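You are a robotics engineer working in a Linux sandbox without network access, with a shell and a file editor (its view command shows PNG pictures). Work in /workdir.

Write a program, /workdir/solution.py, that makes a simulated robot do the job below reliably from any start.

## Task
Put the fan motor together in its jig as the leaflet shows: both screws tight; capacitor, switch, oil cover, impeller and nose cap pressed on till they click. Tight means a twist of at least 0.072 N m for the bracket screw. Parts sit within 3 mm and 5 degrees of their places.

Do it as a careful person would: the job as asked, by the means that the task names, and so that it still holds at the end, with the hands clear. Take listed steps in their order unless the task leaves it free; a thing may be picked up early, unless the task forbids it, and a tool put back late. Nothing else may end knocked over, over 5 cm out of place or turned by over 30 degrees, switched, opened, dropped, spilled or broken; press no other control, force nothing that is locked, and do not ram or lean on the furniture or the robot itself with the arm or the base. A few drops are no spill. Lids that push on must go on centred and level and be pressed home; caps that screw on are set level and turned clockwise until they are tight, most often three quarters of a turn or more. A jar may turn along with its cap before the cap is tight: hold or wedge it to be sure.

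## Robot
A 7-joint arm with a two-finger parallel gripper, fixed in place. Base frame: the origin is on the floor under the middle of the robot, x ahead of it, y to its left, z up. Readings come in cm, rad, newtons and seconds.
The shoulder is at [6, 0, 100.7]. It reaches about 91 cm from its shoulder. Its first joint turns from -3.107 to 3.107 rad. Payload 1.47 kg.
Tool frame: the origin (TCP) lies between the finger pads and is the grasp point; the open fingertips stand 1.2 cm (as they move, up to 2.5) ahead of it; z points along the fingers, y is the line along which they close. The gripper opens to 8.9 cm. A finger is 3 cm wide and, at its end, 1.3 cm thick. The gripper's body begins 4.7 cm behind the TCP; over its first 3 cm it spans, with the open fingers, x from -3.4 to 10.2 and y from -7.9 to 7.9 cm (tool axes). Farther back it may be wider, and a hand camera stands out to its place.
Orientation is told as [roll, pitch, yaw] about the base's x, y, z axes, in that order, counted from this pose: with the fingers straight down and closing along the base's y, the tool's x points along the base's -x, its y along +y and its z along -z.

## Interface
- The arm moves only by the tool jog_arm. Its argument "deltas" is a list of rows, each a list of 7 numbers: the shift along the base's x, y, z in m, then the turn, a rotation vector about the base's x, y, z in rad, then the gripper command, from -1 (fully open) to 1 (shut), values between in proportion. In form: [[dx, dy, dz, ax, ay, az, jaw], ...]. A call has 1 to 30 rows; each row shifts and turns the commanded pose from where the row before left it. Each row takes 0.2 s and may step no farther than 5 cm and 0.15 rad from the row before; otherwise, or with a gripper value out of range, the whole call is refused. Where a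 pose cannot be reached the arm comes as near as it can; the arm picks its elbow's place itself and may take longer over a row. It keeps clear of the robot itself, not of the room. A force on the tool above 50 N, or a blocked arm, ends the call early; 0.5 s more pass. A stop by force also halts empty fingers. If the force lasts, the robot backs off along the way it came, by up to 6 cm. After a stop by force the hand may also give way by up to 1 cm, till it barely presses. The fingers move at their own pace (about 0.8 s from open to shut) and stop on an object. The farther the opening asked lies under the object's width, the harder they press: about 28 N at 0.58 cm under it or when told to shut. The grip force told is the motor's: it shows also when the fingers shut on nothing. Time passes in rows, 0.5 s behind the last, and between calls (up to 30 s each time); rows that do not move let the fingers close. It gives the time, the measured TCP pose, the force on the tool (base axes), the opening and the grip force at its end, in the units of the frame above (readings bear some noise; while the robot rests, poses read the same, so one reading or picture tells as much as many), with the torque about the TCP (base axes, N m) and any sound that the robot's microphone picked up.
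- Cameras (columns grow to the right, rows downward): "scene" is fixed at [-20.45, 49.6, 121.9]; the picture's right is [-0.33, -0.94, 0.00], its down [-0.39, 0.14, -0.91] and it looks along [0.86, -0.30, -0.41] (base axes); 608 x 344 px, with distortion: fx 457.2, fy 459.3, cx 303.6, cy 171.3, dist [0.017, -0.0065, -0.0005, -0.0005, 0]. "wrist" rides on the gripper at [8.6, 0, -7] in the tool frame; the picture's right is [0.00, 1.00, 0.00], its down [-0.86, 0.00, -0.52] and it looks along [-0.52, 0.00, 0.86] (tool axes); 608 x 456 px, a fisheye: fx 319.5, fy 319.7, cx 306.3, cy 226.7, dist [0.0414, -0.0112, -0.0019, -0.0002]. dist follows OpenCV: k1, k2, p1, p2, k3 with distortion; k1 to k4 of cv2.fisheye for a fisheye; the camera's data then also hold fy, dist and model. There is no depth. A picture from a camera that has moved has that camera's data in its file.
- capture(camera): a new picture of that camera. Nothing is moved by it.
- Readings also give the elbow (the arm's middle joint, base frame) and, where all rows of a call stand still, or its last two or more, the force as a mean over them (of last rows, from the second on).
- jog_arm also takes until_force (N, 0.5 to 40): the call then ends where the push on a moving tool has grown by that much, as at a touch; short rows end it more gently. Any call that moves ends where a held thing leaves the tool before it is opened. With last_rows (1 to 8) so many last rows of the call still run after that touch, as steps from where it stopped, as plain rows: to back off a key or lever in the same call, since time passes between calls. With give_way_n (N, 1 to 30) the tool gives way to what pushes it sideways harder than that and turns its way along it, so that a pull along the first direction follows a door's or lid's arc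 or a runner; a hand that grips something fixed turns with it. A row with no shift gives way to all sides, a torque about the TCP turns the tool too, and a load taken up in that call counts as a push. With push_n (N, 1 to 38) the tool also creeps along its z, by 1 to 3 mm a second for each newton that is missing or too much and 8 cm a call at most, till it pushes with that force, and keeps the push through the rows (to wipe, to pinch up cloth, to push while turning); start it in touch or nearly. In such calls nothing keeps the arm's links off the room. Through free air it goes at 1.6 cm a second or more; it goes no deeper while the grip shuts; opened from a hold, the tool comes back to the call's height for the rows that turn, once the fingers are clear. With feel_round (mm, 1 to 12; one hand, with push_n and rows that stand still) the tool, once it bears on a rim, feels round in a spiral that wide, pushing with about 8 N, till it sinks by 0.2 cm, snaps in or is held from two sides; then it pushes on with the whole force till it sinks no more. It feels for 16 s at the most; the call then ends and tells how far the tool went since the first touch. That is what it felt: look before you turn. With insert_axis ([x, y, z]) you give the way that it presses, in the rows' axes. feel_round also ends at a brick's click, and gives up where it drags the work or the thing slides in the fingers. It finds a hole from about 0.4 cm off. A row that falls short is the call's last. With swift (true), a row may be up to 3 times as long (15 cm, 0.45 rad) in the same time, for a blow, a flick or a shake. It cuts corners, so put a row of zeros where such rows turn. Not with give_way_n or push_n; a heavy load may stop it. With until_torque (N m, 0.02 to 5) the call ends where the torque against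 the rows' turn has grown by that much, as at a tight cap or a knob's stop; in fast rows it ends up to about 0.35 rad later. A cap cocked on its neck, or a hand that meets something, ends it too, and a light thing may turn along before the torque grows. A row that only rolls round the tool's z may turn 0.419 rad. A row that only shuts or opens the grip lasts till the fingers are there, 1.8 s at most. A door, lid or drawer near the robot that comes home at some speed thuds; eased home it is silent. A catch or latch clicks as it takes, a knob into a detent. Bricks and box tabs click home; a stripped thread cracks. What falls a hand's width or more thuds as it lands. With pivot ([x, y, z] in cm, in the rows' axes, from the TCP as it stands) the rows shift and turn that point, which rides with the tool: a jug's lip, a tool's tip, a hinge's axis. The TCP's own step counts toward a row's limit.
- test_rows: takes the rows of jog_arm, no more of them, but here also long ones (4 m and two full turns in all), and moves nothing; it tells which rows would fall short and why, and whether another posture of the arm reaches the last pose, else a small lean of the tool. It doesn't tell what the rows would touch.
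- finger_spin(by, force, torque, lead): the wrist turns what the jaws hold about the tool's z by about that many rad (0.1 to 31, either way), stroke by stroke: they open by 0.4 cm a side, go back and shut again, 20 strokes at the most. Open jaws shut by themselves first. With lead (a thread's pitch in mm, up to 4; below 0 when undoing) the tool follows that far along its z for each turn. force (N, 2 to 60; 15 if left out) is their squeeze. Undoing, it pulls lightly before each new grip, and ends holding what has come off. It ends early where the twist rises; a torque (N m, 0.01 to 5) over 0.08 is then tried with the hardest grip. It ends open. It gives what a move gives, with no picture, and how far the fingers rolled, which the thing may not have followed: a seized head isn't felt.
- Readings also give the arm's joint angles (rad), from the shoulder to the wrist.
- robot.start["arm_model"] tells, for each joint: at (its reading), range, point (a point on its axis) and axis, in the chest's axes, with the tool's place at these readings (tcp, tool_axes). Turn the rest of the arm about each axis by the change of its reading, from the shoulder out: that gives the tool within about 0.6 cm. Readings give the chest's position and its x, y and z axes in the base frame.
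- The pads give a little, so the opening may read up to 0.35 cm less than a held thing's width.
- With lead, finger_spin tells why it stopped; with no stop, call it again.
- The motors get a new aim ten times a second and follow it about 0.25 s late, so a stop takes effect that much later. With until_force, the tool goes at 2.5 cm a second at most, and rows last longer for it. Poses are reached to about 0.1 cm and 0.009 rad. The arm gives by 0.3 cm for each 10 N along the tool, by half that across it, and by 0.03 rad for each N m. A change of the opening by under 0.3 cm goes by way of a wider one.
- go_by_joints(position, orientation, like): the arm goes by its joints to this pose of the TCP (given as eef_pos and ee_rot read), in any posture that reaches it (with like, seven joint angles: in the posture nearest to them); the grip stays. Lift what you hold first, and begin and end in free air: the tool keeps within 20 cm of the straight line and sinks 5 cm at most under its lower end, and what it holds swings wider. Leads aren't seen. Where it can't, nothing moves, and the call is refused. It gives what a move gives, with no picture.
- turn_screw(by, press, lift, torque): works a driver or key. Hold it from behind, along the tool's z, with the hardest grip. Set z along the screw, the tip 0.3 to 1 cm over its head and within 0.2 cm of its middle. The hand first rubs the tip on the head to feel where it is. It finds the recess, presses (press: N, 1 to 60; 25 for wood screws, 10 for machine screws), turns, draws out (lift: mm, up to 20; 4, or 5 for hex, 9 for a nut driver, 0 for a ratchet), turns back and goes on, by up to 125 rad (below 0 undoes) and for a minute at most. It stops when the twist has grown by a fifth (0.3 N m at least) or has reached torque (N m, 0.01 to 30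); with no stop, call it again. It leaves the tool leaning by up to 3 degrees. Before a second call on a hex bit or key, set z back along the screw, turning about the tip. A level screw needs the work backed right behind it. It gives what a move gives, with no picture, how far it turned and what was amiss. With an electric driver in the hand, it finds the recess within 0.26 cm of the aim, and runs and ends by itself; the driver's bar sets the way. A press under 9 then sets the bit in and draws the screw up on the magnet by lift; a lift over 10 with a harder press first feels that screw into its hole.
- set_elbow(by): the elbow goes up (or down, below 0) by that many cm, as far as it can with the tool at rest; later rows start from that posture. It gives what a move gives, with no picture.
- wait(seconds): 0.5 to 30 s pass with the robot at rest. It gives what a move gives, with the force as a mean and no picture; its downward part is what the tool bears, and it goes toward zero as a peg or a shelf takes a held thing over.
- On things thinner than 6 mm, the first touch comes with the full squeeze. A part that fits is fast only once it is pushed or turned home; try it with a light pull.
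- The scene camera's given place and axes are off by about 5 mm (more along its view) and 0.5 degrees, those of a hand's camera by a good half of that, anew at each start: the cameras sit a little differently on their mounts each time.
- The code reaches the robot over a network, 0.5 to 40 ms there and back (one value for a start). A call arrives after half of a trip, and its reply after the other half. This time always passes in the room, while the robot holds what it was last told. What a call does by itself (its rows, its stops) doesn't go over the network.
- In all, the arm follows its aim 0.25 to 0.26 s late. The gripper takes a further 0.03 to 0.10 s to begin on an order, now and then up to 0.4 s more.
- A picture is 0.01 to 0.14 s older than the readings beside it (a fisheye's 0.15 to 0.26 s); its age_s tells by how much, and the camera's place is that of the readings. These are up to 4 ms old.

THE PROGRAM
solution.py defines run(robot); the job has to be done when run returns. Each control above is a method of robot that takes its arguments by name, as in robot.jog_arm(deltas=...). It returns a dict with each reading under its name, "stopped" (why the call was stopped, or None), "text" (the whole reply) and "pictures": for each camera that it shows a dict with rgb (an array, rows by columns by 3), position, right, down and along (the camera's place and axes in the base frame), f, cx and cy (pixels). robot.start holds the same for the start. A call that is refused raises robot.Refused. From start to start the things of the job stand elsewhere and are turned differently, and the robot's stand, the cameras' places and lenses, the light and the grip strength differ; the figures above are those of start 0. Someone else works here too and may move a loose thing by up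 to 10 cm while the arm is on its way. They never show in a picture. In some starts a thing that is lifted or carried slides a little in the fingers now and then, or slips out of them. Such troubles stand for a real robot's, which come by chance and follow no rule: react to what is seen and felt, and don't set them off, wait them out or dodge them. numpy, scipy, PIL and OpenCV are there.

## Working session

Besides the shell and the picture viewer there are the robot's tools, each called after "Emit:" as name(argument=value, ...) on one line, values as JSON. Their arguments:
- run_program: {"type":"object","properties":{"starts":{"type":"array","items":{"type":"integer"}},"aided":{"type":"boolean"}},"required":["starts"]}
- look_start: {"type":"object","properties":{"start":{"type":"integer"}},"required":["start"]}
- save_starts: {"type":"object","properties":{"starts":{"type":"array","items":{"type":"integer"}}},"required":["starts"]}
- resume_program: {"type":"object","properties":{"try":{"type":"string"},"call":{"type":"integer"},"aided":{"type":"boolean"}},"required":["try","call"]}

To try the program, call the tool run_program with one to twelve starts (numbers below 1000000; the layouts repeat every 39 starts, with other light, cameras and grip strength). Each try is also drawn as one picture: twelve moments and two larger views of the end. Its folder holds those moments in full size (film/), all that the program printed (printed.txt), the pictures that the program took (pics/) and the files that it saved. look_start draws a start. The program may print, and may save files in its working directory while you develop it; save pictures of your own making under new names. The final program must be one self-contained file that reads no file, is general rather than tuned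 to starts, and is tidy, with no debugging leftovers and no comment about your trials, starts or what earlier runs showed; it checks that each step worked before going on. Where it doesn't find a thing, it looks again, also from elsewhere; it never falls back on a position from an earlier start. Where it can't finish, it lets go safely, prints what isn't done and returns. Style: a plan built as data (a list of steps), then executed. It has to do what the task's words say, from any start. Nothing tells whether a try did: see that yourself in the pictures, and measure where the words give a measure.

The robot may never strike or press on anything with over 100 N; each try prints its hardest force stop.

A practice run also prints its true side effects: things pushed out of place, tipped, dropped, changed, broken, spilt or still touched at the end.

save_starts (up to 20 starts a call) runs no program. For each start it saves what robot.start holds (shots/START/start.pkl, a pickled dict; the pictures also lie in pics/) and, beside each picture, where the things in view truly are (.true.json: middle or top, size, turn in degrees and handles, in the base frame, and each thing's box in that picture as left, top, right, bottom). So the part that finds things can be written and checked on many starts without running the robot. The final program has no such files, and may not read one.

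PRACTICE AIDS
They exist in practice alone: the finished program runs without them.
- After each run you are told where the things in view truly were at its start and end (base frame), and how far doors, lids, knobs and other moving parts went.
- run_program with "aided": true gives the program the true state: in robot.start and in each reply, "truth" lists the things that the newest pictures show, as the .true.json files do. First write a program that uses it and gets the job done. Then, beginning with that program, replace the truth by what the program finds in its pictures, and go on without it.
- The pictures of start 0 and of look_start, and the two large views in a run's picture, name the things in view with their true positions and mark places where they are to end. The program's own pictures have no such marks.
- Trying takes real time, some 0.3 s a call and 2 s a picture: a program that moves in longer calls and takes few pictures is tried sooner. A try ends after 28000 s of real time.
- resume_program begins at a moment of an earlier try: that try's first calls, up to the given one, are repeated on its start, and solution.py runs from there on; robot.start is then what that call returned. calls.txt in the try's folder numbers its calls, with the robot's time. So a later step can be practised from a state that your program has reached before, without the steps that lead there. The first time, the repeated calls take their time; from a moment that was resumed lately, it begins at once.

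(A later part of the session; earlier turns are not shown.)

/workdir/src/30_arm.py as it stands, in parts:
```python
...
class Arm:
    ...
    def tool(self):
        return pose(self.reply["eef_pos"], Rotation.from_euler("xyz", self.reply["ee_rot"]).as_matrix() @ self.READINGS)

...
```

Emit:
run_program(starts=[60,67,72,64,75,62], aided=true)

```text
start 60: the program ran to its end; ended at 544 s after 343 calls; force stops 0; side effects: none; picture: runs/053_start60/film.png
truly, at the start (base frame, cm): motor foot bracket middle [26.0, 47.5, 76.8], turned 28.0 degrees; plain bush middle [52.1, 17.2, 74.8], turned -124.0 degrees; wound stator middle [38.9, 53.6, 75.8], turned -50.0 degrees; rotor middle [47.5, 22.0, 79.3], turned -127.0 degrees; shaft spacer middle [57.8, 18.2, 74.5], turned -34.0 degrees; motor top bracket middle [44.6, 59.5, 74.6], turned -52.0 degrees; flanged bush middle [53.0, 33.7, 74.8], turned -135.0 degrees; run capacitor middle [50.5, 39.1, 74.7], turned 4.0 degrees; bracket screw middle [43.1, 23.6, 75.0], turned -45.0 degrees; bracket screw middle [48.9, 15.3, 75.0], turned -179.0 degrees; speed switch middle [38.2, 24.6, 74.7], turned 129.0 degrees; oil cover middle [32.1, 38.6, 74.6], turned -76.0 degrees; fan impeller middle [52.2, 47.5, 75.1], turned -45.0 degrees; nose cap middle [35.1, 30.1, 75.0], turned -39.0 degrees; protection card middle [25.7, 66.3, 76.3], turned -45.0 degrees; yellow link bar middle [15.2, 62.6, 74.8], turned -45.0 degrees
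truly, at the end (base frame, cm): motor foot bracket middle [41.8, 34.8, 78.0], turned -45.0 degrees; wound stator middle [41.8, 34.7, 78.3], turned -45.0 degrees; rotor middle [41.9, 34.7, 81.0], turned -112.0 degrees; shaft spacer middle [57.8, 18.2, 74.5], turned -34.0 degrees; motor top bracket middle [44.6, 59.5, 74.6], turned -52.0 degrees; flanged bush middle [53.0, 33.7, 74.8], turned -135.0 degrees; run capacitor middle [38.6, 31.5, 77.4], turned -45.0 degrees; bracket screw middle [43.1, 23.6, 75.0], turned -45.0 degrees; bracket screw middle [48.9, 15.3, 75.0], turned -179.0 degrees; speed switch middle [45.1, 37.9, 77.3], turned 135.0 degrees; oil cover middle [32.1, 38.6, 74.6], turned -76.0 degrees; fan impeller middle [52.2, 47.5, 75.1], turned -45.0 degrees; nose cap middle [35.1, 30.1, 75.0], turned -39.0 degrees; green cross screwdriver middle [66.6, 34.9, 75.5], turned -52.0 degrees; protection card middle [25.7, 66.3, 76.3], turned -45.0 degrees; leaflet middle [62.4, 63.2, 87.3], turned -47.0 degrees
Trouble in fitting the stator: the stator has moved.

start 67: the program ran to its end; ended at 587 s after 374 calls; force stops 0; side effects: none; picture: runs/053_start67/film.png
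truly, at the start (base frame, cm): motor foot bracket middle [51.7, 17.6, 76.8], turned 174.0 degrees; plain bush middle [53.9, -26.9, 74.8], turned 25.0 degrees; wound stator middle [64.0, 12.9, 75.8], turned -104.0 degrees; rotor middle [48.8, -25.6, 79.3], turned 149.0 degrees; shaft spacer middle [49.4, -30.2, 74.5], turned 147.0 degrees; motor top bracket middle [71.7, 10.7, 74.6], turned -83.0 degrees; flanged bush middle [50.4, -16.8, 74.8], turned 107.0 degrees; run capacitor middle [68.0, -14.4, 74.7], turned 104.0 degrees; bracket screw middle [52.7, -30.9, 75.0], turned -7.0 degrees; speed switch middle [52.1, 7.6, 74.7], turned 91.0 degrees; oil cover middle [62.1, -32.2, 74.6], turned -80.0 degrees; fan impeller middle [70.2, -4.5, 75.1], turned -87.0 degrees; nose cap middle [46.2, -7.5, 75.0], turned -58.0 degrees
truly, at the end (base frame, cm): motor foot bracket middle [54.2, -4.9, 78.0], turned -90.0 degrees; wound stator middle [54.1, -4.9, 78.3], turned 90.0 degrees; rotor middle [54.1, -5.0, 81.0], turned 174.0 degrees; shaft spacer middle [49.4, -30.2, 74.5], turned 147.0 degrees; motor top bracket middle [71.7, 10.7, 74.6], turned -83.0 degrees; flanged bush middle [50.4, -16.8, 74.8], turned 107.0 degrees; run capacitor middle [49.6, -4.9, 77.4], turned 90.0 degrees; bracket screw middle [60.9, -26.1, 75.0], turned -19.0 degrees; bracket screw middle [52.7, -30.9, 75.0], turned -7.0 degrees; speed switch middle [58.7, -4.9, 77.3], turned 90.0 degrees; oil cover middle [62.1, -32.2, 74.6], turned -80.0 degrees; fan impeller middle [70.2, -4.5, 75.1], turned -87.0 degrees; nose cap middle [46.2, -7.5, 75.0], turned -58.0 degrees; green cross screwdriver middle [74.4, -22.5, 75.5], turned -92.0 degrees; protection card middle [65.0, 28.7, 76.3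], turned -90.0 degrees; leaflet middle [88.8, -7.1, 87.3], turned -88.0 degrees

start 72: the program ran to its end; ended at 807 s after 556 calls; force stops 0; side effects: none; picture: runs/053_start72/film.png
truly, at the start (base frame, cm): motor foot bracket middle [35.5, 35.6, 76.8], turned 99.0 degrees; plain bush middle [52.2, 38.7, 74.8], turned -176.0 degrees; wound stator middle [54.4, 47.1, 75.8], turned -64.0 degrees; rotor middle [51.8, 13.2, 79.3], turned 130.0 degrees; shaft spacer middle [58.0, 12.0, 74.5], turned 53.0 degrees; motor top bracket middle [44.2, 50.7, 74.6], turned 53.0 degrees; flanged bush middle [73.3, 7.8, 74.8], turned 74.0 degrees; run capacitor middle [63.7, -0.9, 74.7], turned -52.0 degrees; bracket screw middle [67.0, 10.8, 75.0], turned 12.0 degrees; speed switch middle [74.1, 35.3, 74.7], turned -44.0 degrees; oil cover middle [62.0, 8.7, 74.6], turned -91.0 degrees; fan impeller middle [62.8, 36.9, 75.1], turned -45.0 degrees; nose cap middle [67.3, 5.0, 75.0], turned -130.0 degrees; blue link bar middle [19.5, 48.4, 74.8], turned -45.0 degrees; yellow link bar middle [25.8, 52.0, 74.8], turned -45.0 degrees; protection card middle [36.3, 55.7, 76.3], turned -45.0 degrees
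truly, at the end (base frame, cm): motor foot bracket middle [52.5, 24.1, 78.0], turned -45.0 degrees; wound stator middle [52.4, 24.0, 78.3], turned 135.0 degrees; rotor middle [52.4, 24.1, 81.0], turned 145.0 degrees; shaft spacer middle [58.0, 12.0, 74.5], turned 53.0 degrees; motor top bracket middle [44.2, 50.7, 74.6], turned 53.0 degrees; flanged bush middle [73.3, 7.8, 74.8], turned 74.0 degrees; run capacitor middle [49.2, 20.8, 77.4], turned 135.0 degrees; bracket screw middle [67.0, 10.8, 75.0], turned 12.0 degrees; bracket screw middle [60.7, 1.5, 75.0], turned 135.0 degrees; speed switch middle [55.7, 27.3, 77.3], turned 135.0 degrees; oil cover middle [62.0, 8.7, 74.6], turned -91.0 degrees; fan impeller middle [62.8, 36.9, 75.1], turned -45.0 degrees; nose cap middle [67.3, 5.0, 75.0], turned -130.0 degrees; green cross screwdriver middle [77.7, 23.6, 75.5], turned -45.0 degrees; protection card middle [36.3, 55.7, 76.3], turned -45.0 degrees; leaflet middle [75.6, 50.4, 87.3], turned -47.0 degrees
Trouble in fitting the foot bracket: the held thing left the tool; the commanded pose is now the measured one.
Trouble in fitting the stator: the stator does not go in.

start 64: the program ran to its end; ended at 613 s after 371 calls; force stops 0; side effects: none; picture: runs/053_start64/film.png
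truly, at the start (base frame, cm): motor foot bracket middle [30.3, 47.2, 76.8], turned 135.0 degrees; plain bush middle [45.1, 45.6, 74.8], turned -57.0 degrees; wound stator middle [39.4, 53.8, 75.8], turned -30.0 degrees; rotor middle [76.2, 23.0, 79.3], turned 173.0 degrees; shaft spacer middle [67.1, 17.5, 74.5], turned 102.0 degrees; motor top bracket middle [49.5, 60.5, 74.6], turned 111.0 degrees; flanged bush middle [62.1, 15.0, 74.8], turned 174.0 degrees; run capacitor middle [34.5, 37.1, 74.7], turned 121.0 degrees; bracket screw middle [70.9, 44.3, 75.0], turned 32.0 degrees; bracket screw middle [54.6, 24.6, 75.0], turned -67.0 degrees; speed switch middle [40.6, 30.0, 74.7], turned -62.0 degrees; oil cover middle [57.1, 20.5, 74.6], turned 162.0 degrees; fan impeller middle [58.2, 48.5, 75.1], turned -42.0 degrees; nose cap middle [55.8, 28.7, 75.0], turned 117.0 degrees; blue link bar middle [15.9, 59.0, 74.8], turned -45.0 degrees; yellow link bar middle [22.3, 62.6, 74.8], turned -45.0 degrees
truly, at the end (base frame, cm): motor foot bracket middle [49.0, 34.8, 78.0], turned -45.0 degrees; wound stator middle [48.9, 34.7, 78.3], turned -45.0 degrees; rotor middle [48.8, 34.7, 81.0], turned 54.0 degrees; shaft spacer middle [67.1, 17.5, 74.5], turned 102.0 degrees; motor top bracket middle [49.5, 60.5, 74.6], turned 111.0 degrees; flanged bush middle [62.1, 15.0, 74.8], turned 174.0 degrees; run capacitor middle [45.7, 31.5, 77.4], turned 135.0 degrees; bracket screw middle [70.9, 44.3, 75.0], turned 32.0 degrees; bracket screw middle [54.6, 24.6, 75.0], turned -67.0 degrees; speed switch middle [52.2, 37.9, 77.3], turned 135.0 degrees; oil cover middle [57.1, 20.5, 74.6], turned 162.0 degrees; fan impeller middle [58.6, 48.3, 75.1], turned -38.0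 degrees; nose cap middle [55.8, 28.7, 75.0], turned 117.0 degrees; green cross screwdriver middle [72.1, 35.2, 75.5], turned -42.0 degrees; protection card middle [32.8, 66.3, 76.3], turned -45.0 degrees; leaflet middle [72.3, 60.2, 87.3], turned -44.0 degrees
Trouble in fitting the stator: the held thing left the tool; the commanded pose is now the measured one.
Trouble in fitting the stator: the stator is not in its place.

start 75: the program ran to its end; ended at 570 s after 346 calls; force stops 0; side effects: none; picture: runs/053_start75/film.png
truly, at the start (base frame, cm): motor foot bracket middle [24.7, 41.7, 76.8], turned -29.0 degrees; plain bush middle [72.8, 18.6, 74.8], turned -54.0 degrees; wound stator middle [36.3, 47.6, 75.8], turned -33.0 degrees; rotor middle [31.8, 33.0, 79.3], turned 22.0 degrees; shaft spacer middle [53.4, 7.1, 74.5], turned 117.0 degrees; motor top bracket middle [43.3, 53.3, 74.6], turned -31.0 degrees; flanged bush middle [48.3, 15.5, 74.8], turned 13.0 degrees; run capacitor middle [50.0, 23.0, 74.7], turned -116.0 degrees; bracket screw middle [42.0, 20.6, 76.2], turned -37.0 degrees; speed switch middle [53.2, 28.0, 74.7], turned 134.0 degrees; oil cover middle [59.4, 9.6, 74.6], turned 155.0 degrees; fan impeller middle [51.2, 40.1, 75.1], turned 150.0 degrees; nose cap middle [44.3, 12.4, 75.0], turned 30.0 degrees; green cross screwdriver middle [69.5, 29.7, 75.5], turned -49.0 degrees; leaflet middle [66.4, 52.2, 87.3], turned -45.0 degrees
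truly, at the end (base frame, cm): motor foot bracket middle [41.9, 27.7, 78.0], turned -45.0 degrees; wound stator middle [41.8, 27.6, 78.3], turned 135.0 degrees; rotor middle [41.8, 27.7, 81.0], turned 22.0 degrees; shaft spacer middle [53.4, 7.1, 74.5], turned 117.0 degrees; motor top bracket middle [43.3, 53.3, 74.6], turned -31.0 degrees; flanged bush middle [48.3, 15.5, 74.8], turned 13.0 degrees; run capacitor middle [38.7, 24.4, 77.4], turned 135.0 degrees; bracket screw middle [64.1, 14.1, 75.0], turned -112.0 degrees; bracket screw middle [42.0, 20.6, 76.2], turned -37.0 degrees; speed switch middle [45.1, 30.9, 77.3], turned 135.0 degrees; oil cover middle [59.4, 9.6, 74.6], turned 155.0 degrees; fan impeller middle [51.2, 40.1, 75.1], turned 150.0 degrees; nose cap middle [44.3, 12.4, 75.0], turned 30.0 degrees; green cross screwdriver middle [69.5, 29.7, 75.5], turned -49.0 degrees; protection card middle [25.7, 59.2, 76.3], turned -45.0 degrees; leaflet middle [66.4, 52.2, 87.3], turned -45.0 degrees

start 62: the program ran to its end; ended at 689 s after 456 calls; force stops 0; side effects: none; picture: runs/053_start62/film.png
truly, at the start (base frame, cm): motor foot bracket middle [25.5, 49.6, 76.8], turned -38.0 degrees; plain bush middle [65.7, 28.2, 74.8], turned 167.0 degrees; wound stator middle [18.8, 59.3, 75.8], turned 29.0 degrees; rotor middle [32.3, 43.0, 79.3], turned 70.0 degrees; shaft spacer middle [67.3, 40.3, 74.5], turned -38.0 degrees; motor top bracket middle [35.4, 62.6, 74.6], turned -37.0 degrees; flanged bush middle [48.2, 26.2, 74.8], turned 137.0 degrees; run capacitor middle [27.0, 37.3, 74.7], turned 117.0 degrees; bracket screw middle [54.7, 16.3, 75.0], turned -162.0 degrees; speed switch middle [50.4, 17.8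, 74.7], turned -49.0 degrees; oil cover middle [53.4, 21.5, 74.6], turned 77.0 degrees; fan impeller middle [46.1, 52.7, 75.1], turned -34.0 degrees; nose cap middle [59.0, 19.1, 75.0], turned 22.0 degrees; protection card middle [22.2, 69.8, 76.3], turned -45.0 degrees; yellow link bar middle [11.7, 66.1, 74.8], turned -45.0 degrees; blade fuse middle [26.0, 73.7, 76.1], turned -45.0 degrees
truly, at the end (base frame, cm): motor foot bracket middle [38.3, 38.3, 78.0], turned -45.0 degrees; wound stator middle [38.2, 38.3, 78.3], turned 135.0 degrees; rotor middle [38.2, 38.3, 81.0], turned 116.0 degrees; shaft spacer middle [67.3, 40.3, 74.5], turned -38.0 degrees; motor top bracket middle [35.4, 62.6, 74.6], turned -37.0 degrees; flanged bush middle [48.2, 26.2, 74.8], turned 137.0 degrees; run capacitor middle [35.1, 35.0, 77.4], turned 135.0 degrees; bracket screw middle [54.7, 16.3, 75.0], turned -162.0 degrees; bracket screw middle [47.0, 36.7, 75.0], turned 6.0 degrees; speed switch middle [41.4, 41.6, 77.3], turned 135.0 degrees; oil cover middle [53.4, 21.5, 74.6], turned 77.0 degrees; fan impeller middle [46.1, 52.7, 75.1], turned -34.0 degrees; nose cap middle [59.0, 19.1, 75.0], turned 22.0 degrees; green cross screwdriver middle [62.6, 39.2, 75.5], turned -45.0 degrees; protection card middle [22.2, 69.8, 76.3], turned -45.0 degrees; yellow link bar middle [11.7, 66.1, 74.8], turned -45.0 degrees
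```

```bash
cd /workdir; cat > dev/lc.sh <<'EOF'
#!/bin/bash
# lc.sh run from to maxlines : compact log between two patterns
sed -n "/$2/,/$3/p" /workdir/runs/$1/log.txt | grep -vE "${5:-gripped}" | sed 's/truth-est/te/; s/  */ /g; s/the held thing left the tool.*/SLIP/; s/\[ /[/g; s/\b0\././g; s/Trouble in fitting the//; s/^ //' | cut -c1-${W:-190} | head -${4:-40}
EOF
chmod +x dev/lc.sh; for s in 60 67 72 64 75 62; do echo == $s; W=150 dev/lc.sh 053_start$s "Done: fitting the capac" "Done: fitting the stator" 24 "gripped|examine|Done|^ *\[[0-9]*\] [0-9]*s |inspect.*True|hold.*moved \[ ?-?0\. +-?0\. +-?0\.\]"; done
```

```text
== 60
[212] pick plain bush cost .7 w 1.74 tilts [0, 0] gaps .6 .0 .6 to [.11 .1 2.05] q7 [.6 .8]
[233] lower 1 touches [.01 .06 .14] F[1 0 0] -> .14
[255] pick stator cost .6 w 5.58 tilts [0, 0] gaps .6 .0 .6 to [.08 .1 3.75] q7 [-1.2 1.6]
[260] GONE stator v56
[260] ##  stator: the stator has moved.
[270] pick stator cost .7 w 5.58 tilts [0, 0] gaps .6 .0 .6 to [.08 .1 3.75] q7 [-.8 -1.3]
[290] lower 0 touches -> .00
== 67
[262] pick plain bush cost .7 w 1.74 tilts [0, 0] gaps .6 .0 .6 to [.02 .1 2.05] q7 [-.3 1.5]
[286] lower 1 touches [.02 -.04 .28] F[-1 0 0] -> .13
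[301] pick stator cost .6 w 5.58 tilts [0, 0] gaps .6 .0 .6 to [.01 .12 3.75] q7 [-1.1 1.5]
[327] lower 1 touches [-.14 -.14 2.21] F[0 0 -3] -> -.07
== 72
[270] pick plain bush cost .7 w 1.74 tilts [0, 0] gaps .6 .0 .6 to [.05 .07 2.05] q7 [-.1 1.3]
[296] lower 1 touches [.03 .03 .2 ] F[0 0 0] -> .05
[312] pick stator cost .6 w 5.58 tilts [0, 0] gaps .6 .0 .6 to [.03 .1 3.75] q7 [-1.2 1.3]
[330] hold v68 w 5.61 True steady .23 slid .51 swung .40 moved [. -.01 .55] [-. -. -.1] tilt .1 te [.05 -.03 -.02] tilt 0
[468] lower 35 touches [-.01 .03 2.35] F[0 0 -2] | [.06 -.01 2.37] F[0 0 -2] | [-.03 .05 2.32] F[0 1 -3] | [.1 .4 1.95] F[0 0 -3] | [.03 .02 2.12] F[1
[468] ##  stator: the stator does not go in.
[469] SETASIDE stator
[473] hold v69 w 5.58 True steady .27 slid .33 swung .40 moved [-. -. .11] [-. . -.2] tilt .2 te [-.01 .09 .05] tilt 6
[484] pick stator cost .7 w 5.58 tilts [-8, -8] gaps .6 .0 .6 to [.03 .1 3.75] q7 [-.1 1.1]
[506] lower 0 touches -> -.02
== 64
[210] pick plain bush cost .7 w 1.74 tilts [0, 0] gaps .6 .0 .6 to [.06 .11 2.05] q7 [.1 1.5]
[230] lower 1 touches [.05 . .14] F[0 -1 -1] -> .14
[245] pick stator cost .6 w 5.58 tilts [0, 0] gaps .6 .0 .6 to [.06 .12 3.75] q7 [1.5 1.5]
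[260] STOP go_by_joints SLIP
[260] ##  stator: SLIP
[275] inspect v60 stator False score .06 [.02 .04 3.57] tilt .1 te [1.09 16.41 -6.1 ] tilt 180 foot [.05 .08]
[275] ##  stator: the stator is not in its place.
[303] pick stator cost .7 w 5.58 tilts [0, 0] gaps .6 .0 .6 to [.05 .08 3.75] q7 [-1.3 -1.4]
[322] lower 0 touches -> .01
== 75
[239] pick plain bush cost .9 w 1.74 tilts [-8, -8] gaps .6 .0 .6 to [-. .13 2.05] q7 [-2. 1.2]
[261] lower 0 touches -> -.01
[276] pick stator cost .6 w 5.58 tilts [0, 0] gaps .6 .0 .6 to [.01 .11 3.75] q7 [-1.6 1.4]
[300] lower 0 touches -> .15
== 62
[318] pick plain bush cost 1.0 w 1.74 tilts [-8, -8] gaps .6 .0 .6 to [-.05 .14 2.05] q7 [-1.8 1.5]
[365] lower 6 touches [.07 .08 .3 ] F[0 1 0] | [-.03 . .2 ] F[-1 0 0] | [.08 -.01 .29] F[0 0 0] | [.05 .01 .25] F[0 -1 0] | [-.02 .05 .21] F[0 0 0] | 
[381] pick stator cost .6 w 5.58 tilts [0, 0] gaps .6 .0 .6 to [-.02 .08 3.75] q7 [.8 -1.5]
[404] lower 0 touches -> -.15
```

```bash
cd /workdir && cat tmp/stress.txt; wc -l src/*.py solution.py; cat dev/build.sh
```

```text
dict(n={},upto=6)
   266 src/10_geometry.py
   129 src/20_kit.py
   207 src/30_arm.py
    60 src/35_relief.py
   149 src/40_view.py
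   159 src/50_fit.py
   246 src/55_find.py
   313 src/60_grips.py
   263 src/70_cell.py
   581 src/80_work.py
    33 src/90_plan.py
  2539 solution.py
  4945 total
#!/bin/bash
cd /workdir; if [ "$1" = final ]; then cat src/*.py > solution.py; else cat src/*.py dev/tail.py > solution.py; fi; python -c "import solution" && wc -l solution.py
```

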